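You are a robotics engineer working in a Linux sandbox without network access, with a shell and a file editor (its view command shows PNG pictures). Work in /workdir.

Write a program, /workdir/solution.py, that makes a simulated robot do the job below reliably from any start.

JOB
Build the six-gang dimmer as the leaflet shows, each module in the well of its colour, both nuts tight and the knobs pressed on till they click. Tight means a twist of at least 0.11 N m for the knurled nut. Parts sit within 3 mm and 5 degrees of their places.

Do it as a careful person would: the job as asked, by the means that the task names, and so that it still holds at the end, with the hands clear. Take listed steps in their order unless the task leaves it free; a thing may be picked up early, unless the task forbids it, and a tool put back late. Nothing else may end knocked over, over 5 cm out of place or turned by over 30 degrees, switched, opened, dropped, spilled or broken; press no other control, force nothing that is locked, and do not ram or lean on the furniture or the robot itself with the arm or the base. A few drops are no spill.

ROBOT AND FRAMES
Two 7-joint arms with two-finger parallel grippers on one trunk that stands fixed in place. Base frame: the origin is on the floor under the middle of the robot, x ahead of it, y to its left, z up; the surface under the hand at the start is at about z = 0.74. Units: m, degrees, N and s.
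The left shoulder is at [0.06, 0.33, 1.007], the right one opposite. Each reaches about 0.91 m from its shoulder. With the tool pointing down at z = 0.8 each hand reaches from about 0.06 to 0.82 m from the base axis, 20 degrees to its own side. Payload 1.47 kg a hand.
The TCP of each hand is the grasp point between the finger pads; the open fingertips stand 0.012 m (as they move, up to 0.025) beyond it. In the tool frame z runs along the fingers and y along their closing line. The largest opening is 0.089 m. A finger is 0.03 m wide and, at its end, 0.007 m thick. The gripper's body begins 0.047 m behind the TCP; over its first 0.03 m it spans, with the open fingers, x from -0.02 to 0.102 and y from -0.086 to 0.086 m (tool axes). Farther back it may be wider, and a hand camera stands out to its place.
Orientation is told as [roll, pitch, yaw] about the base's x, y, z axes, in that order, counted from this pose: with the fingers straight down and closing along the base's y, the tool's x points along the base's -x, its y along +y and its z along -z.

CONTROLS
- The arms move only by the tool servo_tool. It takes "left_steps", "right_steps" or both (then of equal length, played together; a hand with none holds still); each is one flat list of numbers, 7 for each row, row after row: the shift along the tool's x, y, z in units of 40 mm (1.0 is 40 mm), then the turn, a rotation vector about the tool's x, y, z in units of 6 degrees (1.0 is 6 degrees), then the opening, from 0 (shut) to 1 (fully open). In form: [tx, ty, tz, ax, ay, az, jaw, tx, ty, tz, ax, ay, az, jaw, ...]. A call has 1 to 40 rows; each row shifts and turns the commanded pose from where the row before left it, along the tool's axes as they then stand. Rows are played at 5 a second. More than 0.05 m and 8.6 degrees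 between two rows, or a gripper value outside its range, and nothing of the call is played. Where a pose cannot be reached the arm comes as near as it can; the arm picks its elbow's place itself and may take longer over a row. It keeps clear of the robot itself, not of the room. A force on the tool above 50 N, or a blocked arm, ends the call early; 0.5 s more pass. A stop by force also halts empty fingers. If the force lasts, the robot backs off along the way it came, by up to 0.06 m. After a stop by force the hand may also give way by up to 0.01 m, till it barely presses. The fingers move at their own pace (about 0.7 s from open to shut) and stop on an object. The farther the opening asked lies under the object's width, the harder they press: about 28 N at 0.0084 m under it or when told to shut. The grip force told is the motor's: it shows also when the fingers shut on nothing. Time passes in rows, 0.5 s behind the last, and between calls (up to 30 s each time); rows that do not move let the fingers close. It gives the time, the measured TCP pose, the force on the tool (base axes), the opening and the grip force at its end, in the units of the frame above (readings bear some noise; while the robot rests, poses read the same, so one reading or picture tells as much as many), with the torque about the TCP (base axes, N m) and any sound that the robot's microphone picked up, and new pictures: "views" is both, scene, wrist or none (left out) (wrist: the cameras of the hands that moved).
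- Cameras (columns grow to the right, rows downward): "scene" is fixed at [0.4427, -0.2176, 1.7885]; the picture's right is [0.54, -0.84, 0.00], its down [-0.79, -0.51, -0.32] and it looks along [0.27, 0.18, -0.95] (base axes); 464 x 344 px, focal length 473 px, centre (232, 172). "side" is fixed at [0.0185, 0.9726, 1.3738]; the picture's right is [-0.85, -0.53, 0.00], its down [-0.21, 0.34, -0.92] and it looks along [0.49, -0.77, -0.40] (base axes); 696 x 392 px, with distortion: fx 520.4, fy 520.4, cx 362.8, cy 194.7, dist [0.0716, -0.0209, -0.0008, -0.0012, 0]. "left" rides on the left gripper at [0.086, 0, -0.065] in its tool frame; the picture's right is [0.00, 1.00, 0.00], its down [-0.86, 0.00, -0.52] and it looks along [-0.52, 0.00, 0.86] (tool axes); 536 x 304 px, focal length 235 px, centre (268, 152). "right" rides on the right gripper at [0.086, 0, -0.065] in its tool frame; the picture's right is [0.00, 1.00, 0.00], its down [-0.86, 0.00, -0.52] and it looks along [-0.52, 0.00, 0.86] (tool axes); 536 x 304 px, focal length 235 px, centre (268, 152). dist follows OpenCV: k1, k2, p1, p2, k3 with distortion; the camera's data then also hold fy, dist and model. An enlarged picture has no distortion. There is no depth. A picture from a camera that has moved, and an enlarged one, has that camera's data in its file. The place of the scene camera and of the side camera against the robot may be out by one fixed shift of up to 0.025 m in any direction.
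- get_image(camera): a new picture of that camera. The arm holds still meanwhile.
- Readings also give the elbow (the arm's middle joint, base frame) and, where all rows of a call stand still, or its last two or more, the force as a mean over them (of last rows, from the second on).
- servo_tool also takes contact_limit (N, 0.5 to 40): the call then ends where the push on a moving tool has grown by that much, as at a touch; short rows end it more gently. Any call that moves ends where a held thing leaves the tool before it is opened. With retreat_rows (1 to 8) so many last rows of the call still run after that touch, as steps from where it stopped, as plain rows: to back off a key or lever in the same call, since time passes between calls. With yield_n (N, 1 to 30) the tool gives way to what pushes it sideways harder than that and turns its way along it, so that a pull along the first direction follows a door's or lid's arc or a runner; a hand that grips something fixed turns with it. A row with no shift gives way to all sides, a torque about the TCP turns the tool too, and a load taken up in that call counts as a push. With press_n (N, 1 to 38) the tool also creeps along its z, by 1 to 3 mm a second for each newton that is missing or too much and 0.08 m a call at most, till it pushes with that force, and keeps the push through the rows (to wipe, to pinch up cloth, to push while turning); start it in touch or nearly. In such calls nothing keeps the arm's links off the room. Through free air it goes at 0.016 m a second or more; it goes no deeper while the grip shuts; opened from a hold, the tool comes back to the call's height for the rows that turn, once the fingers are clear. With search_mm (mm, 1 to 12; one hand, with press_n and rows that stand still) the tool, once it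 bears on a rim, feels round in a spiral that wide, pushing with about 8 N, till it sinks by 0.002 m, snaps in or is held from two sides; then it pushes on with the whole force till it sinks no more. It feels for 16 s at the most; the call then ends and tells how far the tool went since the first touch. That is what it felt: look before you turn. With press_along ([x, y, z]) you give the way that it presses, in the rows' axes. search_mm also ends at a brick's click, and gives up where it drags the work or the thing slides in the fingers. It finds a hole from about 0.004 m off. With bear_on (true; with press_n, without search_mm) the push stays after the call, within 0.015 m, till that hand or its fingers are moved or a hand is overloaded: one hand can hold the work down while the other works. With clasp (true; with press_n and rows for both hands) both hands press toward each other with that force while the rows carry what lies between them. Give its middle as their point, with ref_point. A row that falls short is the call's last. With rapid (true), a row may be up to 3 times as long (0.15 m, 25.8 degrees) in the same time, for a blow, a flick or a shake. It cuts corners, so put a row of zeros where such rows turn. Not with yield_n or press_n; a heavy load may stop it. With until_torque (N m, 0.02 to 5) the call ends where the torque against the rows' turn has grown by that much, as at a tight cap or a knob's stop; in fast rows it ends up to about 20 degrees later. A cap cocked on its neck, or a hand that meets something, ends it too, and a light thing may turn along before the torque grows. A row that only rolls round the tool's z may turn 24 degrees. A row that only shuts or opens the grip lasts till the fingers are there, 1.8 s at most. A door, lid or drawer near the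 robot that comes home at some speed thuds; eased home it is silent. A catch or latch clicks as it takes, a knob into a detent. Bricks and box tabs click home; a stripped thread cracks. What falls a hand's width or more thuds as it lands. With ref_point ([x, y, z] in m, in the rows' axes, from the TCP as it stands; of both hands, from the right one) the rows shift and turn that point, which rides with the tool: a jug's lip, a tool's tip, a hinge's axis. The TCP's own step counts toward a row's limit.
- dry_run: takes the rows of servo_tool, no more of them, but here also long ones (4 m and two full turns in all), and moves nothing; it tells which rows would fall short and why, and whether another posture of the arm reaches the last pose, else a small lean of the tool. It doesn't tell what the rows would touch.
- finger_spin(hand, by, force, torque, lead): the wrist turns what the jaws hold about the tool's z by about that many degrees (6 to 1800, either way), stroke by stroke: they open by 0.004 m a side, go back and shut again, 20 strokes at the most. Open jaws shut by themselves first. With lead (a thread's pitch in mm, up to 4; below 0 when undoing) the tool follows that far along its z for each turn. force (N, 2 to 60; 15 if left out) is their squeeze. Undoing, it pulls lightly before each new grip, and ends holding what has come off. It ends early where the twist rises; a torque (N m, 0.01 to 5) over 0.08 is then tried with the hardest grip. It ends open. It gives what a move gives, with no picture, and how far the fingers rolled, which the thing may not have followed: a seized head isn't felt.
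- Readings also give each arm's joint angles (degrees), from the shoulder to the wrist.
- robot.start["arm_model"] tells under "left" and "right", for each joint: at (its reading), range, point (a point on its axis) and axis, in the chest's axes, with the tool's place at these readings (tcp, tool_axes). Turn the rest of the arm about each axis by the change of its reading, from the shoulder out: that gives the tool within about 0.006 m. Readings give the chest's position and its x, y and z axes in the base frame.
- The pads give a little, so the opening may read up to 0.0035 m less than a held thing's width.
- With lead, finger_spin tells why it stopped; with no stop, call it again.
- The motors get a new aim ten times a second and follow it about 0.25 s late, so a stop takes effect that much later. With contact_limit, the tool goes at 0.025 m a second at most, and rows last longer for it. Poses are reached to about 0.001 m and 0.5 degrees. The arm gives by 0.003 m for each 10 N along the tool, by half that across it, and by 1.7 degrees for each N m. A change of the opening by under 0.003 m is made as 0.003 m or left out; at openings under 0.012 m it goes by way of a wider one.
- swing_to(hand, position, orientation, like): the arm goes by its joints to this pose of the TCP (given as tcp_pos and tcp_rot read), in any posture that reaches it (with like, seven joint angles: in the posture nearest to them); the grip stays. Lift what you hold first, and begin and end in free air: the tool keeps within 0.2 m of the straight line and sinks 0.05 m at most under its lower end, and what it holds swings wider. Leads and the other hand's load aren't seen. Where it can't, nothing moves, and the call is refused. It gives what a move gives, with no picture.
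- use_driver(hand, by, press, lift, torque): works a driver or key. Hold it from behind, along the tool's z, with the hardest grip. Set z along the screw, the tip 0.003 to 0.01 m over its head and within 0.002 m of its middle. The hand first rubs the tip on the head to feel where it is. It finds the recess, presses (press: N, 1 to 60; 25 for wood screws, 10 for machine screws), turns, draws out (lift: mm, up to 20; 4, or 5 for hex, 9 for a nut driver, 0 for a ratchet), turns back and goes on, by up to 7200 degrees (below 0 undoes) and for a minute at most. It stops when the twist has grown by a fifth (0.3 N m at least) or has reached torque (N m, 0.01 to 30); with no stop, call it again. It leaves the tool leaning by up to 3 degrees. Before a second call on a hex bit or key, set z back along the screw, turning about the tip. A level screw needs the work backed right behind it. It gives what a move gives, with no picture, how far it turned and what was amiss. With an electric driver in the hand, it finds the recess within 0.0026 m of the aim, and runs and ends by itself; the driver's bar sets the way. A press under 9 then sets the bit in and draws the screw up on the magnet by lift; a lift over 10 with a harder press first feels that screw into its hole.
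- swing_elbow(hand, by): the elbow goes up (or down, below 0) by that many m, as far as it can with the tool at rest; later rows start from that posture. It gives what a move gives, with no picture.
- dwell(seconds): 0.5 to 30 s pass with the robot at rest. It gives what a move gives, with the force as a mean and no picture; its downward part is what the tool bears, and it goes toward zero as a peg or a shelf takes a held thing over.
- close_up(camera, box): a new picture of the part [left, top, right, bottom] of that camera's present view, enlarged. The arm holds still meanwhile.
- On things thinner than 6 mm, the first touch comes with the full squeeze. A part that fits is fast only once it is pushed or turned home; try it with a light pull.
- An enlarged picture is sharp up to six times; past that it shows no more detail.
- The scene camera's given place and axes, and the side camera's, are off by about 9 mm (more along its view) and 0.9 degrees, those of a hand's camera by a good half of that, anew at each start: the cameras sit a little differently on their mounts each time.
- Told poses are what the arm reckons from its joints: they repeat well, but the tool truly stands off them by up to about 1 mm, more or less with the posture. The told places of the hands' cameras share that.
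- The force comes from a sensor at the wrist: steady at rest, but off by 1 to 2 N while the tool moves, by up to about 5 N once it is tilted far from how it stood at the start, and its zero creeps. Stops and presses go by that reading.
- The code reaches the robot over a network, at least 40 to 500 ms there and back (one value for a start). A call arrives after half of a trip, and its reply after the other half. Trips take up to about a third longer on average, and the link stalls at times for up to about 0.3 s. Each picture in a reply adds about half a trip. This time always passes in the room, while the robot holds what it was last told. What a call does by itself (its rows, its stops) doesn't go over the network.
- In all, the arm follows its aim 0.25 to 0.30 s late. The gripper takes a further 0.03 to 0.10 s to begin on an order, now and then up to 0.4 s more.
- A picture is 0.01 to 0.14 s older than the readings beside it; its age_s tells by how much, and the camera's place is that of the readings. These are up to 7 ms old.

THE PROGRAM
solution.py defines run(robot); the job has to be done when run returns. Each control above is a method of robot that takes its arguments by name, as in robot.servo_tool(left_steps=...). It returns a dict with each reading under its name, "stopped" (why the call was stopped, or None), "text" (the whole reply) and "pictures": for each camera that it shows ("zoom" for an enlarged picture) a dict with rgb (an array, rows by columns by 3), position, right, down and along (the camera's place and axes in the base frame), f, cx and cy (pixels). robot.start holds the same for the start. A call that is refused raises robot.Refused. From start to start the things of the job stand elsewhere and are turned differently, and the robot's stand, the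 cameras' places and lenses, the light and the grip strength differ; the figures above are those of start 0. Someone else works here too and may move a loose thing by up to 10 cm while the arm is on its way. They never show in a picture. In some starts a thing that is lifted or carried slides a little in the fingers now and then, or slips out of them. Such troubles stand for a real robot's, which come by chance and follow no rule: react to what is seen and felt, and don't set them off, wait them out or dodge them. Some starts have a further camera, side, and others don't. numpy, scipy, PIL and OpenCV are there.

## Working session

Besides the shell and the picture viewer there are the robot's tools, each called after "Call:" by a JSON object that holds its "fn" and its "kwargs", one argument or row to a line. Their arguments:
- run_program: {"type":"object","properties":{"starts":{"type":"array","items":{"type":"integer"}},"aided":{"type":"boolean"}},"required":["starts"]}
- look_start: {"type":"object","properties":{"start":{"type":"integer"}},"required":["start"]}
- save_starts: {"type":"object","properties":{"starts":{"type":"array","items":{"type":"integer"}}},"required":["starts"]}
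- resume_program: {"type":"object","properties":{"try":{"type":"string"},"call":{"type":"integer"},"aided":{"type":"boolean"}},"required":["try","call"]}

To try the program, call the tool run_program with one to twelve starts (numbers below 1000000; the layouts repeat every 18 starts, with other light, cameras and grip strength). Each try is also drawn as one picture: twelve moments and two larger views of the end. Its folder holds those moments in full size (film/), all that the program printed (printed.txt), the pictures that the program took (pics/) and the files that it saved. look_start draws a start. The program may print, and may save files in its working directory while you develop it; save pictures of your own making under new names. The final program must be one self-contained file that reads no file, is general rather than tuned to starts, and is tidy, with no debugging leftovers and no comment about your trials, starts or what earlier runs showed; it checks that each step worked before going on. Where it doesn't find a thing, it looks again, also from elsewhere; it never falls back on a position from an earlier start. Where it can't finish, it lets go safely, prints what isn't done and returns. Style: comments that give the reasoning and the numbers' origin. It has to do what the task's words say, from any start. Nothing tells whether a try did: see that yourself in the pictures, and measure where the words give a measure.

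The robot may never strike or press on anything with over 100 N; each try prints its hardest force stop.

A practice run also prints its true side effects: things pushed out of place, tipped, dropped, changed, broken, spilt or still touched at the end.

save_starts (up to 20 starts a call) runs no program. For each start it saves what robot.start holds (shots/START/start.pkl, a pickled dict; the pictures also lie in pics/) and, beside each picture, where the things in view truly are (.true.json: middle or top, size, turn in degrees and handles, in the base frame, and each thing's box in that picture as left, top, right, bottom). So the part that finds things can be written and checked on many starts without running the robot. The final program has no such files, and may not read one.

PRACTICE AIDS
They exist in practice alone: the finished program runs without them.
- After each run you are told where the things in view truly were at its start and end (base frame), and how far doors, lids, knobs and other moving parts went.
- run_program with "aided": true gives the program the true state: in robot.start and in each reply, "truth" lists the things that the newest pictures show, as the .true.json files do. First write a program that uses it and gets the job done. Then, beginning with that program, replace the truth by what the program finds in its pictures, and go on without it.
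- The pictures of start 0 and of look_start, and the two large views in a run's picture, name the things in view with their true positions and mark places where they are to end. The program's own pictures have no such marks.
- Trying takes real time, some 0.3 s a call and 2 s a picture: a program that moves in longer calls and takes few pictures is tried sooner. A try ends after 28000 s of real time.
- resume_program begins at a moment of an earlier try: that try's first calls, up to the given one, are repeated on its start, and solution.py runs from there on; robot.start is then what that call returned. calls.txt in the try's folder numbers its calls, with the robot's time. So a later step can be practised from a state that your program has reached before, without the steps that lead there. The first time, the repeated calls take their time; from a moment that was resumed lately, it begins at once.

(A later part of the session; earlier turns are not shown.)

```bash
cd /workdir; cat src/p0_head.py src/p1_vision.py
```

```text
"""Build the six-gang dimmer: six modules, the faceplate, two nuts, six knobs.

Everything is found with the hand cameras. They first survey the table, then work out their own
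mounting error from several views of the screwed-down box. Each part is looked at again just
before it is taken and once more in the fingers, is lowered by touch, and is checked afterwards.
Lengths are in metres and angles in degrees.
"""
import contextlib
import itertools
import math
from collections import Counter

import cv2
import numpy as np
from scipy import ndimage
from scipy.optimize import least_squares
from scipy.spatial.transform import Rotation

# The kit's sizes, as enlarged pictures and the fingertips measure them.
TABLE = 0.74
FLOOR = TABLE + 0.004                # the wells' floors, which bear the colour patches
PLATE_SEAT = 0.0327                  # the fitted plate's face above the wells' floors
PLATE_SIZE = 0.164
REST_HEIGHT = TABLE + 0.038          # the plate's face while it lies on its rest
WELLS = np.array([(x, y, 0.0) for y in (-0.03, 0.03) for x in (-0.0356, 0.0, 0.0356)])
STUDS = np.array([(-0.061, 0.0, 0.0), (0.061, 0.0, 0.0)])
HUES = {"red": (-25, 15), "green": (80, 165), "blue": (195, 255), "gold": (25, 75)}
COLOURS = ("red", "green", "blue")

FULL_OPENING = 0.0888
CAMERA_PITCH = 31                    # with the hand leaning by this much its camera looks straight down
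CARRY_HEIGHT = TABLE + 0.066         # 12 mm over the tallest thing of the kit, a fitted knob
UP = np.array([0.0, 0.0, 1.0])


class Setback(Exception):
    """A step did not work, and has to begin again with a new look."""


# ---------------------------------------------------------------------------------- geometry

def wrap(angle, period=360):
    return (angle + period / 2) % period - period / 2


def heading(angle):
    return np.array([math.cos(math.radians(angle)), math.sin(math.radians(angle)), 0.0])


def bearing(vector):
    return math.degrees(math.atan2(vector[1], vector[0]))


def apart(one, other):
    return math.hypot(one[0] - other[0], one[1] - other[1])


def turn(angle):
    """Rotation about the vertical."""
    return np.column_stack([heading(angle), heading(angle + 90), UP])


def rotation_vector(matrix):
    return Rotation.from_matrix(matrix).as_rotvec()


def tool_axes(facing, lean=0.0):
    """The tool's axes with its camera side toward `facing` and its fingers leaning out that way."""
    sin, cos = math.sin(math.radians(lean)), math.cos(math.radians(lean))
    x, z = heading(facing) * cos + UP * sin, heading(facing) * sin - UP * cos
    return np.column_stack([x, np.cross(z, x), z])


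def fingertip(width):
    """How far the tips stand beyond the TCP (12 to 25 mm): each finger swings on a 55 mm link."""
    return math.sqrt(0.055 ** 2 - (width / 2 - 0.009) ** 2) - 0.03


class Pose:
    """A frame: the place of its origin and its axes as columns. A part's origin is under its middle."""

    def __init__(self, place, axes=np.eye(3)):
        self.place, self.axes = np.array(place, float), axes

    def __call__(self, points):
        return self.place + np.asarray(points) @ self.axes.T

    def __matmul__(self, other):
        return Pose(self(other.place), self.axes @ other.axes)

    def inverse(self):
        return Pose(-self.axes.T @ self.place, self.axes.T)

    def nudged(self, change):
        """Shifted by change[:3] and turned about its origin by the rotation vector change[3:]."""
        return Pose(self.place + change[:3], Rotation.from_rotvec(change[3:]).as_matrix() @ self.axes)

    def moved(self, change):
        """The same along and about its own axes."""
        return self @ Pose(np.zeros(3)).nudged(change)

    def change_to(self, other):
        return np.append(other.place - self.place, rotation_vector(other.axes @ self.axes.T))

    def raised(self, height):
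        return Pose(self.place + UP * height, self.axes)

    @property
    def yaw(self):
        return bearing(self.axes[:, 0])

    @property
    def tilt(self):
        return math.degrees(math.acos(np.clip(self.axes[2, 2], -1, 1)))


class Grid:
    """Square cells over a part of the table; arrays on it are indexed [x, y]."""

    def __init__(self, low, high, cell):
        self.low, self.cell = np.array(low[:2], float), cell
        self.shape = tuple(np.round((np.array(high[:2]) - self.low) / cell).astype(int) + 1)
        self.xy = self.low + cell * np.moveaxis(np.indices(self.shape), 0, -1)

    def points(self, height):
        return np.dstack([self.xy, np.full(self.shape, height)])

    def place(self, index, height=TABLE):
        return np.append(self.low + self.cell * np.asarray(index), height)

    def read(self, array, place):
        index = np.round((place[:2] - self.low) / self.cell).astype(int)
        return array[tuple(np.clip(index, 0, np.array(self.shape) - 1))]

    def shifted(self, array, offset):
        """For each cell, the array's value at `offset` from it."""
        move = np.float32([[1, 0, -offset[1] / self.cell], [0, 1, -offset[0] / self.cell]])
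        return cv2.warpAffine(array, move, self.shape[::-1])

    def blur(self, array, sigma):
        return cv2.GaussianBlur(array, (0, 0), sigma / self.cell)

    def morph(self, array, operation, diameter):
        size = 2 * round(diameter / self.cell / 2) + 1
        disc = cv2.getStructuringElement(cv2.MORPH_ELLIPSE, (size, size))
        return cv2.morphologyEx(np.float32(array), operation, disc)

    def blobs(self, mask, smallest, largest):
        """The middles of the mask's patches whose area lies in that range."""
        _, _, stats, middles = cv2.connectedComponentsWithStats(np.uint8(mask))
        areas = stats[1:, cv2.CC_STAT_AREA] * self.cell ** 2
        return [self.place(middle[::-1]) for middle in middles[1:][(smallest < areas) & (areas < largest)]]


BENCH = Grid((0.28, -0.7), (1.04, 0.66), 0.002)     # the table, as far as the hands can reach

from p0_head import *

# ------------------------------------------------------------------------------------ seeing

class View:
    """A hand camera's picture. The arm's corrections for mount and colour are applied each time it is used."""

    def __init__(self, arm, picture):
        self.arm = arm
        self.raw = cv2.GaussianBlur(np.float32(picture["rgb"]), (0, 0), 0.6)
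        axes = np.column_stack([picture[key] for key in ("right", "down", "along")])
        self.told = Pose(picture["position"], Rotation.from_matrix(axes).as_matrix())
        self.focal = picture["f"]
        self.centre = np.array([picture["cx"], picture["cy"]]) - 0.5     # as an array index
        self.tool = arm.measured
        self.fingers = self.tool(finger_corners(arm.width))

    @property
    def white(self):
        return 255 * self.arm.balance.min()

    @property
    def rgb(self):
        return np.float32(np.minimum(self.raw * self.arm.balance, self.white))     # what is burnt out stays white

    def camera(self, mount=None):
        return self.told.moved(self.arm.mount if mount is None else mount)

    def project(self, points, mount=None):
        local = self.camera(mount).inverse()(points)
        return self.centre + self.focal * local[..., :2] / np.maximum(local[..., 2:], 1e-3)

    def scale(self, place):
        """Pixels for each metre at that place."""
        return self.focal / self.camera().inverse()(place)[2]

    def plan(self, image, grid, height):
        """The image as seen from straight above, for what lies at that height."""
        return sample(image, self.project(grid.points(height)), cv2.BORDER_CONSTANT)

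    def unhidden(self):
        """1 where the hand's own fingers are not in the way."""
        mask = np.ones(self.raw.shape[:2], np.float32)
        for finger in self.fingers:
            cv2.fillConvexPoly(mask, cv2.convexHull(np.int32(self.project(finger))), 0)
        return mask

    def contrast(self):
        """Brightness with the table, the darker part of a wide view, at 1, and white at 2 or more."""
        brightness = self.rgb.mean(2)
        table = np.percentile(brightness[self.unhidden() > 0], 30)
        return 1 + (brightness - table) / min(table, max(self.white - table, 30))

    def colour(self, name):
        """The saturation of the pixels of that hue, damped in the dark, where grain has a hue too."""
        hue, saturation, value = cv2.split(cv2.cvtColor(self.rgb, cv2.COLOR_RGB2HSV))
        low, high = HUES[name]
        return saturation * value / (value + 15) * ((hue - low) % 360 < high - low)


def finger_corners(width):
    """Corners round each finger and round its linkage, in the tool's frame."""
    profiles = (((-0.002, 0.002), (0.011, 0.002), (-0.002, -0.045), (0.017, -0.045)),
                ((0, -0.03), (0.018, -0.03), (-0.002, -0.07), (0.031, -0.07)))
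    return np.array([[(x, side * (width / 2 + y), fingertip(width) + z) for x in (-0.017, 0.017) for y, z in profile]
                     for side in (-1, 1) for profile in profiles])


def sample(image, pixels, border=cv2.BORDER_REPLICATE):
    pixels = np.float32(pixels)
    return cv2.remap(np.float32(image), pixels[..., 0], pixels[..., 1], cv2.INTER_LINEAR, borderMode=border)


def rectangle(size_x, size_y, centre):
    return np.array([(1, 1, 0), (1, -1, 0), (-1, -1, 0), (-1, 1, 0)]) * (size_x / 2, size_y / 2, 0) + centre


def circle(diameter, centre):
    return np.array([heading(angle) for angle in range(0, 360, 10)]) * diameter / 2 + centre


def rings(*profile):
    return np.vstack([circle(diameter, (0, 0, z)) for diameter, z in profile])


def colourful(rgb):
    return (rgb.max(2) - rgb.min(2)) / 100


def pale(rgb):
    """High on white and gold; on red, green and blue two of the three channels are low."""
    return np.median(rgb, 2) / 100


def bright(rgb):
    return rgb.mean(2) / 100


def golden(rgb):
    """High on brass, dark or lit, and on its burnt-out highlights."""
    green, blue = rgb[..., 1], rgb[..., 2]
    return np.clip(np.maximum((green - blue) / (green + 15) / 0.3, (green - 200) / 40), 0, 1)


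# A shape is the image in which its edges show, and convex pieces, each with the way that image
# changes across the piece's outline: 1 falls outward, -1 rises, 0 either.
MODULE_DOTS = [(x, y, 0.03) for x in (-0.007, 0, 0.007) for y in (-0.0142, 0.0142)]
NUT_PROFILE = ((0.0177, 0), (0.0189, 0.0112), (0.012, 0.0135))
SHAPES = {
    "box": (colourful, [(rectangle(0.0177, 0.0277, well), 1) for well in WELLS]),
    "module": (pale, [(rectangle(0.0181, 0.0181, (0, 0, 0.03)), 1)] + [(circle(0.0046, dot), 1) for dot in MODULE_DOTS]),
    "knob": (bright, [(circle(0.0216, (0, 0, 0.016)), 0), (circle(0.0238, (0, 0, 0.0146)), 0)]),
    "nut": (golden, [(np.vstack([circle(diameter, (0, 0, z)) for diameter, z in NUT_PROFILE]), 1)]),
    "plate": (bright, [(rectangle(PLATE_SIZE, PLATE_SIZE, (0, 0, 0)), 1)] + [(circle(0.0118, hole), -1) for hole in WELLS]),
}
# A part's body, the height of its middle, and the radius of a ball of about its size.
BODIES = {
    "module": (np.vstack([rectangle(0.027, 0.038, (0, 0, z)) for z in (0, 0.03)]), 0.015, 0.021),
    "knob": (rings((0.0232, 0), (0.024, 0.0146), (0.0216, 0.016)), 0.008, 0.0118),
    "nut": (rings(*NUT_PROFILE), 0.0068, 0.0095),
}
# The points of a part that can be its lowest.
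HULLS = {kind: body for kind, (body, _, _) in BODIES.items()}
HULLS.update(module=np.vstack([HULLS["module"], UP * 0.045]), plate=rectangle(PLATE_SIZE, PLATE_SIZE, UP * -0.006))


def trace(piece, pixels, count):
    """So many points evenly along the outline of a convex piece, and their normals in the picture."""
    hull = cv2.convexHull(np.float32(pixels), returnPoints=False)[:, 0]
    following = np.roll(hull, -1)
    sides = pixels[following] - pixels[hull]
    lengths = np.hypot(*sides.T)
    ends = np.cumsum(lengths)
    along = (np.arange(count) + 0.5) * ends[-1] / count
    side = np.searchsorted(ends, along)
    share = ((ends[side] - along) / lengths[side])[:, None]
    return piece[hull[side]] * share + piece[following[side]] * (1 - share), sides[side, ::-1] * (1, -1) / lengths[side, None]


def outline(view, pieces, pose):
    """Points 1.5 mm apart on the pieces' outlines as the view sees them, their normals in the picture and signs."""
    traces = []
    for piece, sign in pieces:
        pixels = view.project(pose(piece))
        length = cv2.arcLength(cv2.convexHull(np.float32(pixels)), True) / view.scale(pose.place)
        count = int(np.clip(length / 0.0015, 10, 120))
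        traces.append((*trace(piece, pixels, count), np.full(count, sign)))
    return [np.concatenate(each) for each in zip(*traces)]


def edge_strength(image, pixels, normals, signs):
    """The image's step across the outline at pixels[point, trial], counted the way its sign asks."""
    across, along = 0.75 * normals[:, None], normals[:, None, ::-1] * (1, -1)
    fall = sum(sample(image, pixels + k * along - across) - sample(image, pixels + k * along + across) for k in (-1, 0, 1)) / 3
    return np.where(signs[:, None] == 0, abs(fall), fall * signs[:, None])


def fit(kind, view, start, spread, reach=0.003):
    """Lay a shape's outlines on the edges in the view, from at most `reach` off.

    `spread` is how far each of the six pose values may be expected to lie from `start`, in its axes;
    0 holds one fixed. Gives the pose, and the share of the outline that has an edge within 0.3 mm or 0.6 pixels.
    """
    feature, pieces = SHAPES[kind]
    image, spread, scale = feature(view.rgb), np.array(spread, float), view.scale(start.place)
    # First slide the whole outline about: single points would each run to the nearest edge, right or wrong.
    points, normals, signs = outline(view, pieces, start)
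    shifts = np.mgrid[-1:1:41j, -1:1:41j].reshape(2, -1).T * reach * scale
    strength = edge_strength(image, view.project(start(points))[:, None] + shifts, normals, signs)
    shift = shifts[np.argmax(np.sqrt(np.maximum(strength, 0)).sum(0))]
    values = np.zeros(6)
    for leeway in (0.004, 0.004, 0.002) * (reach > 0.01) + (0.001, 0.0007, 0.0005, 0.0004):
        pose = start.moved(values * spread)
        points, normals, signs = outline(view, pieces, pose)
        pixels = view.project(pose(points)) + shift
        steps = np.linspace(-1, 1, 25) * max(leeway * scale, 1.5)
        strength = edge_strength(image, pixels[:, None] + steps[:, None] * normals[:, None], normals, signs)
        best, peak = strength.argmax(1), strength.max(1)
        top = np.maximum(strength - 0.7 * peak[:, None], 0) + 1e-9
        found = pixels + (top @ steps / top.sum(1))[:, None] * normals
        inside = ((pixels > 2) & (pixels < np.array(image.shape[::-1]) - 3)).all(1)
        inside &= sample(view.unhidden(), pixels[None])[0] > 0.5
        sharp = inside & (peak > 0.05) & (0 < best) & (best < len(steps) - 1)

        def misses(trial):
            return ((view.project(start.moved(trial * spread)(points)) - found) * normals).sum(1)[sharp] / scale

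        def residuals(trial):
            # Cauchy's loss: an edge that is hidden or mistaken has little say.
            miss = misses(trial) / (leeway / 2)
            return np.append(np.sign(miss) * np.sqrt(np.log1p(miss ** 2)), trial)

        if shift.any():
            values = least_squares(lambda trial: np.append(misses(trial) / leeway, trial), values, method="lm").x
        values, shift = least_squares(residuals, values, method="lm", max_nfev=100).x, np.zeros(2)
    return start.moved(values * spread), np.sum(abs(misses(values)) < max(0.0003, 0.6 / scale)) / max(inside.sum(), 0.4 * len(inside))


def white_balance(views):
    """The gains that make the table grey; it fills most of the area right before the robot."""
    points = Grid((0.4, -0.35), (0.8, 0.35), 0.01).points(TABLE)
    colours = np.vstack([sample(view.raw, view.project(points))[sample(view.unhidden(), view.project(points), cv2.BORDER_CONSTANT) > 0.99]
                         for view in views])
    shares = np.median(colours / (colours.mean(1, keepdims=True) + 1), 0)
    return shares.mean() / shares


def solve_mount(sightings, box):
    """The camera's mount error and the box's pose that best explain (view, box pose as seen) pairs.

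    Also gives the root mean square of what stays unexplained.
    """
    corners = np.vstack([piece for piece, _ in SHAPES["box"][1]])
    seen = [view.project(pose(corners)) for view, pose in sightings]
    # The mount is out by some 5 mm and 0.3 degrees about each axis; the box stands level at a known height.
    spread = np.array([0.01] * 3 + [0.005] * 3 + [0.02, 0.02, 0.0005, 0, 0, 0.1])

    def residuals(values):
        mount, change = np.split(values * spread, 2)
        misses = [(view.project(box.nudged(change)(corners), mount) - pixels) / view.scale(box.place)
                  for (view, _), pixels in zip(sightings, seen)]
        return np.append(np.ravel(misses) / 0.001, values)

    solution = least_squares(residuals, np.zeros(12), method="lm")
    mount, change = np.split(solution.x * spread, 2)
    return mount, box.nudged(change), 0.001 * np.sqrt(np.mean(solution.fun[:-12] ** 2))


def find_lattice(feature, height):
    """Score and pose of the best six marks at the wells' spacing; the weakest of the six counts."""
    best = (-np.inf, None)
    for yaw in range(0, 180, 4):
        score = np.min([BENCH.shifted(feature, mark) for mark in WELLS @ turn(yaw).T], 0)
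        index = np.unravel_index(np.argmax(score), score.shape)
        if score[index] > best[0]:
            best = (score[index], Pose(BENCH.place(index, height), turn(yaw)))
    return best


def detect_box(view):
    """The box, by the six colour patches in its dark wells."""
    plan = view.plan(sum(view.colour(name) for name in COLOURS), BENCH, FLOOR)
    return find_lattice((BENCH.blur(plan, 0.006) - BENCH.blur(plan, 0.014)) * ~sheets(view), FLOOR)


def detect_plate(views, height=REST_HEIGHT):
    """The plate, by the six dark holes in its bright face. Several views agree only at the right height."""
    plans = [BENCH.blur(view.plan(bright(view.rgb), BENCH, height), 0.002) for view in views]
    return find_lattice(sum(BENCH.morph(plan, cv2.MORPH_BLACKHAT, 0.02) for plan in plans), height)


def sheets(view):
    """Where the view shows something large and bright (leaflet, plate, floor) in place of the table."""
    mask = BENCH.morph(view.plan(view.contrast(), BENCH, TABLE) > 1.45, cv2.MORPH_CLOSE, 0.006)
    solid = BENCH.morph(mask, cv2.MORPH_OPEN, 0.016)
    return BENCH.morph(ndimage.binary_fill_holes(BENCH.morph(solid, cv2.MORPH_CLOSE, 0.03)), cv2.MORPH_OPEN, 0.05) > 0


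def match_module(view, colour, near):
    """Score and pose of a module's top: a coloured face with a pale square and six gold dots."""
    grid = Grid(near - 0.044, near + 0.044, 0.001)
    plan = view.plan(view.colour(colour), grid, near[2] + 0.03)
    cells = Grid((-0.024, -0.024), (0.024, 0.024), 0.001).xy
    best = (-np.inf, None)
    for yaw in range(0, 180, 4):
        x, y = np.moveaxis(abs(cells @ turn(yaw)[:2, :2]), -1, 0)
        marks = (np.maximum(x, y) < 0.009) | (np.hypot(np.minimum(x, abs(x - 0.007)), y - 0.014) < 0.0022)
        face = (x < 0.0135) & (y < 0.019) & ~marks
        score = cv2.matchTemplate(plan, np.float32(face / face.sum() - marks / marks.sum()), cv2.TM_CCORR)
        index = np.unravel_index(np.argmax(score), score.shape)
        if score[index] > best[0]:
            best = (score[index], Pose(grid.place(np.add(index, 24), near[2]), turn(yaw)))
    return best


class Part:
    """A loose module (with its colour), nut or knob."""

    def __init__(self, kind, pose, colour=None, sure=False):
        self.kind, self.pose, self.colour = kind, pose, colour
        self.sure = sure          # from straight above one cannot tell, say, a knob that stands on its head
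        self.slant = 0.0          # how obliquely it was seen
        self.stuck = False        # it has fallen where no grip reaches it

    @property
    def place(self):
        return self.pose.place

    @property
    def middle(self):
        return self.pose(UP * BODIES[self.kind][1])

    @property
    def stands(self):
        """Upright, and on the table."""
        return self.pose.tilt < 1 and abs(self.place[2] - TABLE) < 0.001


def detect_parts(view):
    """The modules, nuts and knobs that stand in this view."""
    found = []
    for colour in COLOURS:
        mask = BENCH.morph(view.plan(view.colour(colour), BENCH, TABLE + 0.025) > 0.3, cv2.MORPH_CLOSE, 0.016)
        for middle in BENCH.blobs(mask, 5e-4, 4e-3):
            score, pose = match_module(view, colour, middle)
            if score > 0.1:
                found.append(Part("module", pose, colour))
    gold = BENCH.morph(view.plan(view.colour("gold"), BENCH, TABLE + 0.008) > 0.15, cv2.MORPH_CLOSE, 0.012)
    round_parts = [Part("nut", Pose(middle)) for middle in BENCH.blobs(BENCH.morph(gold, cv2.MORPH_OPEN, 0.008), 1e-4, 8e-4)]
    # A knob's top is brighter than what lies round it, on all but two of twelve sides.
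    plan = BENCH.blur(view.plan(view.contrast(), BENCH, TABLE + 0.016), 0.0015)
    steps = [BENCH.shifted(plan, heading(a) * 0.008) - BENCH.shifted(plan, heading(a) * 0.016) for a in range(0, 360, 30)]
    score = BENCH.blur(np.sort(steps, 0)[2], 0.002)
    peaks = (score > 0.25) & (score >= BENCH.morph(score, cv2.MORPH_DILATE, 0.03))
    round_parts += [Part("knob", Pose(BENCH.place(index))) for index in np.argwhere(peaks)]
    for part in round_parts:    # a module's top has gold and bright marks, and a nut is bright too
        pixel = view.project(part.place + UP * 0.01)
        if all(np.linalg.norm(view.project(other.place + UP * height) - pixel) > size * view.scale(part.place)
               for other in found for height, size in [(0.03, 0.026) if other.kind == "module" else (0.01, 0.016)]):
            found.append(part)
    camera = view.camera().place
    for part in found:
        part.slant = apart(part.place, camera) / (camera[2] - TABLE)
    whole = BENCH.morph(view.plan(view.unhidden(), BENCH, TABLE + 0.015) > 0.99, cv2.MORPH_ERODE, 0.026) * ~sheets(view)
    return [part for part in found if BENCH.read(whole, part.place)]


def detect_marks(views):
    """For each cell, how much it stands out from the table round it, in most of the views that show it."""
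    layers = []
    for view in views:
        plan = view.plan(np.log(view.rgb + 10), BENCH, TABLE + 0.01)
        detail = abs(BENCH.blur(plan, 0.0015) - BENCH.blur(plan, 0.006)).max(2)
        whole = BENCH.morph(view.plan(view.unhidden(), BENCH, TABLE + 0.01) > 0.99, cv2.MORPH_ERODE, 0.044)
        layers.append(np.ma.array(BENCH.blur(detail, 0.005), mask=whole == 0))
    return np.ma.median(np.ma.stack(layers), 0).filled(0)


def shared(views, feature):
    """The cells of the table's plane that have the feature in every view that shows them."""
    common, seen = np.ones(BENCH.shape, bool), np.zeros(BENCH.shape, bool)
    for view in views:
        visible = view.plan(view.unhidden(), BENCH, TABLE) > 0.99
        common &= ~visible | (view.plan(feature(view), BENCH, TABLE) > 0.5)
        seen |= visible
    return common & seen


def detect_table(views):
    """For each cell, how far it lies inside the table: the hull of the largest plain grey area."""
    bare = shared(views, lambda view: (abs(view.contrast() - 1) < 0.45) & (colourful(view.rgb) < 0.2))
    labels, _ = ndimage.label(BENCH.morph(bare, cv2.MORPH_OPEN, 0.02))
    cells = np.argwhere(labels == np.argmax(np.bincount(labels.ravel())[1:]) + 1)
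    inside = cv2.fillConvexPoly(np.zeros(BENCH.shape, np.uint8), cv2.convexHull(np.int32(cells[:, ::-1])), 1)
    return ndimage.distance_transform_edt(inside) * BENCH.cell


def detect_leaflet(views, plate):
    """Pose (x pointing back from the middle of its foot) and width of the leaning leaflet, or None.

    Each view throws the leaflet onto another part of the table; its footprint is what they all share.
    """
    covered = shared(views, lambda view: view.contrast() > 1.3)
    beside_plate = np.linalg.norm(BENCH.xy - plate.place[:2], axis=2) > 0.125
    labels, count = ndimage.label(BENCH.morph(covered & beside_plate, cv2.MORPH_OPEN, 0.006))
    best = None
    for label in range(1, count + 1):
        cells = BENCH.xy[labels == label]
        cells = cells[cells[:, 0] < cells[:, 0].min() + 0.08]     # farther back it merges with the wall
        back = min(np.arange(-15, 15, 0.5), key=lambda yaw: np.mean(cells @ heading(yaw)[:2]) - np.min(cells @ heading(yaw)[:2]))
        local = cells @ turn(back)[:2, :2]
        low, high = local.min(0), local.max(0)
        width = high[1] - low[1]
        # The floor beside the table is bright as well, but it comes up to the robot.
        if width > 0.25 and low[0] > 0.5 and (best is None or width > best[1]):
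            best = (Pose(turn(back) @ (low[0], (low[1] + high[1]) / 2, TABLE), turn(back)), width)
    return best
```

```bash
cd /workdir; cat src/p1z_fallen.py src/p2_arm.py
```

```text
from p1_vision import *

# ------------------------------------------------------------------- seeing parts that have fallen

def cube(count, step):
    return (np.moveaxis(np.indices((2 * count + 1,) * 3), 0, -1).reshape(-1, 3) - count) * step


# Outlines besides the body's: (piece, kind of edge, the end that it is on: 1 top, -1 bottom).
MARKS = {
    "module": [(rings((0.0105, 0.03), (0.0105, 0.0345)), "gold", 1), (rectangle(0.0181, 0.0181, (0, 0, 0.03)), "pale", 1)],
    "knob": [(rings((0.0216, 0.016)), "any", 1), (rings((0.0232, 0)), "any", -1), (rings((0.0075, 0)), "any", -1)],
    "nut": [(rings((0.018, 0.0112)), "any", 1), (rings((0.0177, 0)), "any", -1)] + [(rings((0.006, 0)), "hole", -1)] * 2,
}

# Scores that a part reaches from near by, and other things round it do not.
CERTAIN = {"module": 0.3, "knob": 0.55, "nut": 0.35}


class Edges:
    """A view's edges round a place, sorted by direction, so that an outline gains only from those that run its way."""

    DIRECTIONS, POINTS = 24, 32

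    def __init__(self, view, place):
        self.view, self.camera, self.to_camera, self.maps = view, view.camera().place, view.camera().inverse(), {}
        self.shrink = min(1, 1 / (0.0004 * view.scale(place)))     # 0.4 mm a pixel is fine enough
        self.scale = view.scale(place) * self.shrink

    def project(self, points):
        local = self.to_camera(points)
        return (self.view.centre + 0.5 + self.view.focal * local[..., :2] / local[..., 2:]) * self.shrink - 0.5

    def strengths(self, name):
        """For each direction, how sharply the named image falls that way, from 0 to 1. "any" takes rises too."""
        if name in HUES:
            image = np.minimum(self.view.colour(name) / 0.4, 1)
        else:
            shade = 3 * np.log(self.view.rgb + 10)
            image = {"any": shade, "hole": -shade.mean(2), "pale": np.median(shade, 2)}[name]
        image = cv2.resize(np.float32(image), None, fx=self.shrink, fy=self.shrink, interpolation=cv2.INTER_AREA)
        unhidden = cv2.resize(self.view.unhidden(), image.shape[1::-1])
        right, down = (cv2.Sobel(image, cv2.CV_32F, *order) / 4 for order in ((1, 0), (0, 1)))
        for cos, sin, _ in map(heading, np.arange(self.DIRECTIONS) * 360 / self.DIRECTIONS):
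            across, along = -right * cos - down * sin, abs(right * sin - down * cos)
            if name == "any":
                across, along = abs(across).max(2), along.max(2)
            step = np.maximum(across - 1.5 * along, 0)
            yield np.float32(step / (step + 0.3) * unhidden)

    def near(self, name, leeway):
        """The same, spread out by `leeway` and with an empty border."""
        if name not in self.maps:
            self.maps[name] = list(self.strengths(name))
        if (name, leeway) not in self.maps:
            radius = leeway * self.scale
            disc = cv2.getStructuringElement(cv2.MORPH_ELLIPSE, (2 * round(radius) + 1,) * 2)
            self.maps[name, leeway] = np.array([np.pad(cv2.GaussianBlur(cv2.dilate(image, disc), (0, 0), max(0.6, radius / 2)), 1)
                                                for image in self.maps[name]])
        return self.maps[name, leeway]

    def follow(self, corners, names, shifts, leeway):
        """The mean edge strength along the outline of a convex piece, for each of its shifts."""
        pixels = self.project(corners)
        points, normals = trace(corners, pixels, self.POINTS)
        direction = np.round(np.arctan2(normals[:, 1], normals[:, 0]) * self.DIRECTIONS / (2 * np.pi)).astype(int) % self.DIRECTIONS
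        maps = [self.near(name, leeway) for name in names]
        at = np.clip(np.round(self.project(points + shifts[:, None])).astype(int) + 1, 0, np.array(maps[0].shape[:0:-1]) - 1)
        return np.mean([each[direction, at[..., 1], at[..., 0]].mean(1) for each in maps], 0)


def locate(kind, colour, views, places, tries=3):
    """Score and pose of the best match for a part that lies any way up with its middle near one of the places."""
    body, height, radius = BODIES[kind]
    names = {"module": [colour], "knob": ["any"], "nut": ["gold", "any"]}[kind]
    middle, centre, random = UP * height, places.mean(0), np.random.default_rng(0)
    edges = [Edges(view, centre) for view in views]

    def score(pose, shifts, leeway):
        total = 0
        for each in edges:
            total = total + each.follow(pose(body - middle), names, shifts, leeway)
            upward = pose.inverse()(each.camera)
            for piece, name, end in MARKS[kind]:
                if end * upward[2] > (-0.35 if name == "gold" else 0.15) * np.linalg.norm(upward):
                    # Mere clutter gives up to 0.3, so a mark that should show and does not counts against the pose.
                    total = total + 0.5 * (each.follow(pose(piece - middle), [name], shifts, leeway) - 0.3)
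        return total / len(edges)

    def ranked(poses, shifts, leeway):
        scores = [score(pose, shifts, leeway) for pose in poses]
        return sorted(((each.max(), Pose(pose.place + shifts[each.argmax()], pose.axes)) for each, pose in zip(scores, poses)),
                      key=lambda found: -found[0])

    def refine(pose, sizes):
        for size in sizes:
            turned = [pose.nudged(np.append(np.zeros(3), random.normal(0, 1.2 * size, 3))) for _ in range(16)]
            best, pose = ranked([pose] + turned, cube(1, size * radius / 2), size * radius / 2)[0]
        return best, pose

    # A ball of its size shows where to look; there all attitudes are tried, and the best few are refined.
    ball = centre + Rotation.random(300, random_state=0).apply(UP * radius)
    likely = sum(each.follow(ball, names, places - centre, radius / 4) for each in edges)
    attitudes = [Rotation.from_euler("ZYZ", (yaw, tilt, roll), degrees=True).as_matrix()
                 for tilt in range(0, 181, 30) for yaw in range(0, 360, 20 if tilt % 180 else 360)
                 for roll in (range(0, 180, 30 if tilt % 180 else 15) if kind == "module" else [0])]
    found = []
    for _ in range(tries):
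        place = places[likely.argmax()]
        likely[np.linalg.norm(places - place, axis=1) < radius] = -1
        rough = ranked([Pose(place, axes) for axes in attitudes], cube(2, 0.14 * radius), 0.12 * radius)
        found += [refine(pose, (0.2, 0.14, 0.1)) for _, pose in rough[:4]]
    found = [refine(pose, (0.1, 0.07, 0.07, 0.04, 0.04)) for _, pose in sorted(found, key=lambda each: -each[0])[:3]]
    # Turned end for end, a body looks much the same.
    pose = max(found, key=lambda each: each[0])[1]
    found.append(refine(pose.moved(np.array([0, 0, 0, 0, np.pi, 0])), (0.1, 0.07, 0.07, 0.04, 0.04)))
    best, pose = max(found, key=lambda each: each[0])
    if pose.tilt < (6 if kind == "module" else 15) and abs(pose.place[2] - height - TABLE) < 0.003:
        return best, Pose((*pose.place[:2], TABLE), turn(pose.yaw))
    if kind != "module":      # round: let its y be level
        pose = Pose(pose.place, turn(bearing(pose.axes[:, 2])) @ Rotation.from_euler("y", pose.tilt, degrees=True).as_matrix())
    return best, pose @ Pose(-middle)
from p1z_fallen import *

# ------------------------------------------------------------------------------------ moving

class Link:
    """The robot's controls, with the newest readings and the sounds heard so far."""

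    def __init__(self, robot):
        self.robot, self.readings, self.sounds = robot, robot.start, []

    def call(self, control, **arguments):
        try:
            reply = getattr(self.robot, control)(**arguments)
        except self.robot.Refused as refusal:
            raise Setback(f"{control} was refused: {refusal}") from refusal
        if "time_s" in reply:
            self.readings = reply
        if reply.get("heard"):
            self.sounds.append(str(reply["heard"]))
        return reply


class Arm:
    """One arm with its gripper and camera."""

    TOOL_AT_ZERO = np.diag([-1.0, 1.0, -1.0])    # the tool's axes at roll, pitch and yaw 0

    def __init__(self, link, name):
        self.link, self.name, self.side = link, name, 1 if name == "left" else -1
        start = link.readings
        self.shoulder = np.add(start["chest position"], start["arm_model"][name]["point"][0])
        self.shift = np.zeros(3)      # added to the told TCP, so that it agrees with the camera's told place
        # Rows start from the commanded pose, which is not told; `aim` keeps track of it.
        self.aim, self.moves_since_doubt = self.measured, 0
        self.opening, self.parked = min(self.width, FULL_OPENING), False
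        self.held = self.load = None  # the held part's pose in the tool's frame, and its kind
        self.mount = np.zeros(6)      # the camera's true pose against its told one
        self.balance = np.ones(3)     # the gains that take the colour cast out of its pictures
        self.box = None               # the box as this arm measures it, so that its own errors cancel
        self.lens = View(self, start["pictures"][name])
        self.camera = self.measured.inverse() @ self.lens.told

    def reading(self, key):
        return self.link.readings[f"{self.name}_{key}"]

    @property
    def measured(self):
        rotation = Rotation.from_euler("xyz", self.reading("tcp_rot"), degrees=True).as_matrix()
        return Pose(self.reading("tcp_pos") + self.shift, rotation @ self.TOOL_AT_ZERO)

    @property
    def width(self):
        return self.reading("grip_width")

    @property
    def holding(self):
        """The fingers are told to go well under a part's width, and get there once it has slipped out."""
        return self.held is not None and self.width > self.opening + 0.003

    @property
    def folded(self):
        """Leaning far or working near can turn the upper arm or forearm over, toward its stop."""
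        return max(abs(angle) for angle in self.reading("joint angles")[2:5:2]) > 110

    def match_readings(self, views):
        """The told TCP and the camera's told place are up to 1 mm at odds; views from all round show how."""
        terms = np.vstack([np.hstack([view.tool.axes, np.eye(3)]) for view in views])
        gaps = np.concatenate([view.told.place - view.tool.place for view in views])
        self.camera.place, shift = np.split(np.linalg.lstsq(terms, gaps, rcond=None)[0], 2)
        self.shift, self.aim = self.shift + shift, Pose(self.aim.place + shift, self.aim.axes)

    def outward(self, place):
        return bearing(place - self.shoulder)

    def facing(self, pose, roll=0.0):
        """The way the camera side faces, as the angle nearest to `roll` degrees off the arm's own line."""
        near = self.outward(pose.place) + roll
        return near + wrap(bearing(pose.axes[:, 1]) + 90 - near)

    def stretch(self, pose):
        """From the shoulder to the wrist, which lies 0.247 behind the TCP and 0.076 off the tool's axis."""
        x, y, z = pose.inverse()(self.shoulder)
        return math.hypot(z + 0.247, math.hypot(x, y) - 0.076)

    def effort(self, pose):
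        """How awkward it is to come down to the pose: about 0 to 3, infinite where the arm cannot.

        The straight arm is 0.649 long and the folded one 0.2; past 130 degrees of roll the last joint nears its stop.
        """
        least, most = sorted((self.stretch(pose), self.stretch(pose.raised(0.06))))
        roll = abs(self.facing(pose) - self.outward(pose.place))
        if least < 0.22 or most > 0.64 or roll > 130:
            return math.inf
        return roll / 100 + max(0, most - 0.62) / 0.012 + max(0, 0.28 - least) / 0.03

    def within_reach(self, pose, limit=0.63):
        """The pose, drawn in toward the shoulder or pushed out from it as far as needed."""
        for _ in range(10):
            stretch = self.stretch(pose)
            pose = Pose(pose.place + (np.clip(stretch, 0.22, limit) - stretch) * heading(self.outward(pose.place)), pose.axes)
        return pose

    def lowest(self, tool):
        """The height of the lowest point of the fingers and of what they hold, with the tool at that pose."""
        points = rectangle(0.03, self.width + 0.014, (0, 0, fingertip(self.width)))
        return tool(np.vstack([points, self.held(HULLS[self.load])]) if self.held else points)[:, 2].min()

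    def path(self, start, end, step=0.045, turn_step=8.0):
        """Poses one row apart. The hand turns the way that keeps the last joint off its stops."""
        first, last = self.facing(start), self.facing(end)
        attitude = turn(-first) @ start.axes
        tipping = rotation_vector(attitude.T @ turn(-last) @ end.axes)
        angle = math.hypot(last - first, math.degrees(np.linalg.norm(tipping)))
        count = max(1, math.ceil(max(np.linalg.norm(end.place - start.place) / step, angle / turn_step)))
        return [Pose(start.place + share * (end.place - start.place),
                     turn(first + share * (last - first)) @ attitude @ Rotation.from_rotvec(share * tipping).as_matrix())
                for share in np.arange(count + 1) / count]

    def play(self, poses, **options):
        """Send the rows from pose to pose; gives why they were stopped, or None."""
        rows = []
        for before, after in zip(poses, poses[1:]):
            step = before.inverse() @ after
            rows.append([*step.place / 0.04, *np.degrees(rotation_vector(step.axes)) / 6, self.opening / FULL_OPENING])
        for first in range(0, len(rows), 40):
            steps = {f"{self.name}_steps": np.ravel(rows[first:first + 40]).tolist()}
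            stopped = self.link.call("servo_tool", **steps, **options)["stopped"]
            if self.held and not self.holding:
                self.doubt_aim()
                raise Setback("the part slipped out of the fingers")
            if stopped:
                return stopped
        return None

    def doubt_aim(self):
        self.aim, self.moves_since_doubt = self.measured, 0

    def route(self, corners, step):
        """Poses one row apart through all the corners, bent inward where a straight line leaves the reach."""
        rough = [pose for start, end in zip(corners, corners[1:]) for pose in self.path(start, end, 0.9 * step)[1:]]
        rough = [corners[0]] + [self.within_reach(pose, 0.641) for pose in rough[:-1]] + [corners[-1]]
        return [corners[0]] + [pose for start, end in zip(rough, rough[1:]) for pose in self.path(start, end, step, 8.4)[1:]]

    def move(self, target, step=0.045, via=()):
        """Go to the target through free air; three still rows let the arm's ringing of 1 mm die down."""
        for attempt in range(3):
            stopped = self.play(self.route([self.aim, *(() if attempt else via), target], step) + [target] * 3)
            if stopped:
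                self.doubt_aim()
                raise Setback(stopped)
            error = target.change_to(self.measured)
            if np.linalg.norm(error[:3]) < 0.004 and np.linalg.norm(error[3:]) < 0.025:
                # The tool scatters round its aim by half a millimetre, so only the mean error is believed.
                self.moves_since_doubt += 1
                self.aim = target.nudged(error * max(0.15, 1 / (1 + self.moves_since_doubt)))
                return
            self.doubt_aim()
        raise Setback(f"the {self.name} hand does not get to {np.round(target.place, 3)}")

    def settle(self, target):
        """Trim the pose in free air till it reads true sideways: each small move scatters anew."""
        for _ in range(4):
            error = target.change_to(self.measured)
            if np.linalg.norm(error[:2]) < 0.0004 and abs(error[2]) < 0.001 and np.linalg.norm(error[3:]) < 0.004:
                return
            self.play([self.aim] + [self.aim.nudged(-0.6 * error)] * 4)
            self.aim = target

    def touch(self, target, limit=4.0, step=0.002):
        """Go slowly toward the target until something is felt; tells whether it was."""
        start = self.aim
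        stopped = self.play(self.path(start, target, step), contact_limit=limit)
        way = target.place - start.place
        share = (self.measured.place - start.place) @ way / (way @ way) if stopped else 1
        self.aim = Pose(start.place + share * way, target.axes)
        return bool(stopped)

    def press(self, force, rows=1, **options):
        """Push straight down with that force; tells whether a search ended by itself."""
        stopped = self.play([self.aim] * (rows + 1), press_n=force, press_along=(-UP @ self.aim.axes).tolist(), **options)
        self.doubt_aim()
        if not stopped:     # the push stays: the commanded pose lies 0.65 mm deeper for each newton
            self.aim = self.aim.raised(-0.00065 * force)
        return bool(stopped)

    def land(self, target, step=0.0015):
        """Down till something bears the hand; gives how far over the target that is."""
        while self.touch(target, step=step):
            first_touch = self.measured.place[2]
            self.press(5, rows=3)     # it may have been only a brush against a chamfer
            if self.measured.place[2] > first_touch - 0.001 or self.aim.place[2] < target.place[2] + 0.001:
                break
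        return self.measured.place[2] - target.place[2]

    def set_jaws(self, opening):
        self.opening = min(max(opening, 0), FULL_OPENING)
        self.play([self.aim] * 3)

    def spin(self, by, torque):
        """Screw on what lies between the jaws (M5: 0.8 mm a turn); gives the angle rolled and whether it got tight."""
        facing, last_joint = self.facing(self.aim), self.reading("joint angles")[6]
        reply = self.link.call("finger_spin", hand=self.name, by=by, force=15, torque=torque, lead=0.8)
        self.opening = min(self.width, FULL_OPENING)
        self.doubt_aim()
        # The last stroke can end anywhere; roll the open hand back the way it came.
        roll = self.side * (self.reading("joint angles")[6] - last_joint)
        back = -roll - wrap(self.facing(self.aim) - facing - roll)
        shares = np.linspace(0, 1, math.ceil(abs(back) / 20) + 1)
        poses = [Pose(self.aim.place, turn(share * back) @ self.aim.axes) for share in shares]
        self.play(poses)
        self.aim = poses[-1]
        if "nothing" in (reply["stopped"] or ""):
            raise Setback("there is no nut between the fingers")
        return reply["fingers rolled"], "twist" in (reply["stopped"] or "")

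    def swing(self, target):
        """Go by the joints, into the plain posture: elbow up and wrist not folded over."""
        outward = self.outward(target.place)
        like = [-self.side * outward, 0, 0, 95, 0, 60, self.side * (self.facing(target) - outward)]
        angles = Rotation.from_matrix(target.axes @ self.TOOL_AT_ZERO).as_euler("xyz", degrees=True)
        self.link.call("swing_to", hand=self.name, position=(target.place - self.shift).tolist(),
                       orientation=angles.tolist(), like=like)
        self.aim, self.moves_since_doubt = target, 5

    def view(self, place=None, radius=None):
        """A picture: all that the camera sees, or enlarged to `radius` round a place."""
        if place is None:
            picture = self.link.call("get_image", camera=self.name)["pictures"][self.name]
        else:
            self.lens.told = self.measured @ self.camera
            size = np.array(self.lens.raw.shape[1::-1])
            half = size * np.clip(radius * self.lens.scale(place) / size[1], 1 / 12, 1 / 2)    # sharp up to six times
            middle = np.clip(self.lens.project(place), half, size - half)
            box = [round(float(value)) for value in (*(middle - half), *(middle + half))]
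            picture = self.link.call("close_up", camera=self.name, box=box)["pictures"]["zoom"]
        return View(self, picture)
```

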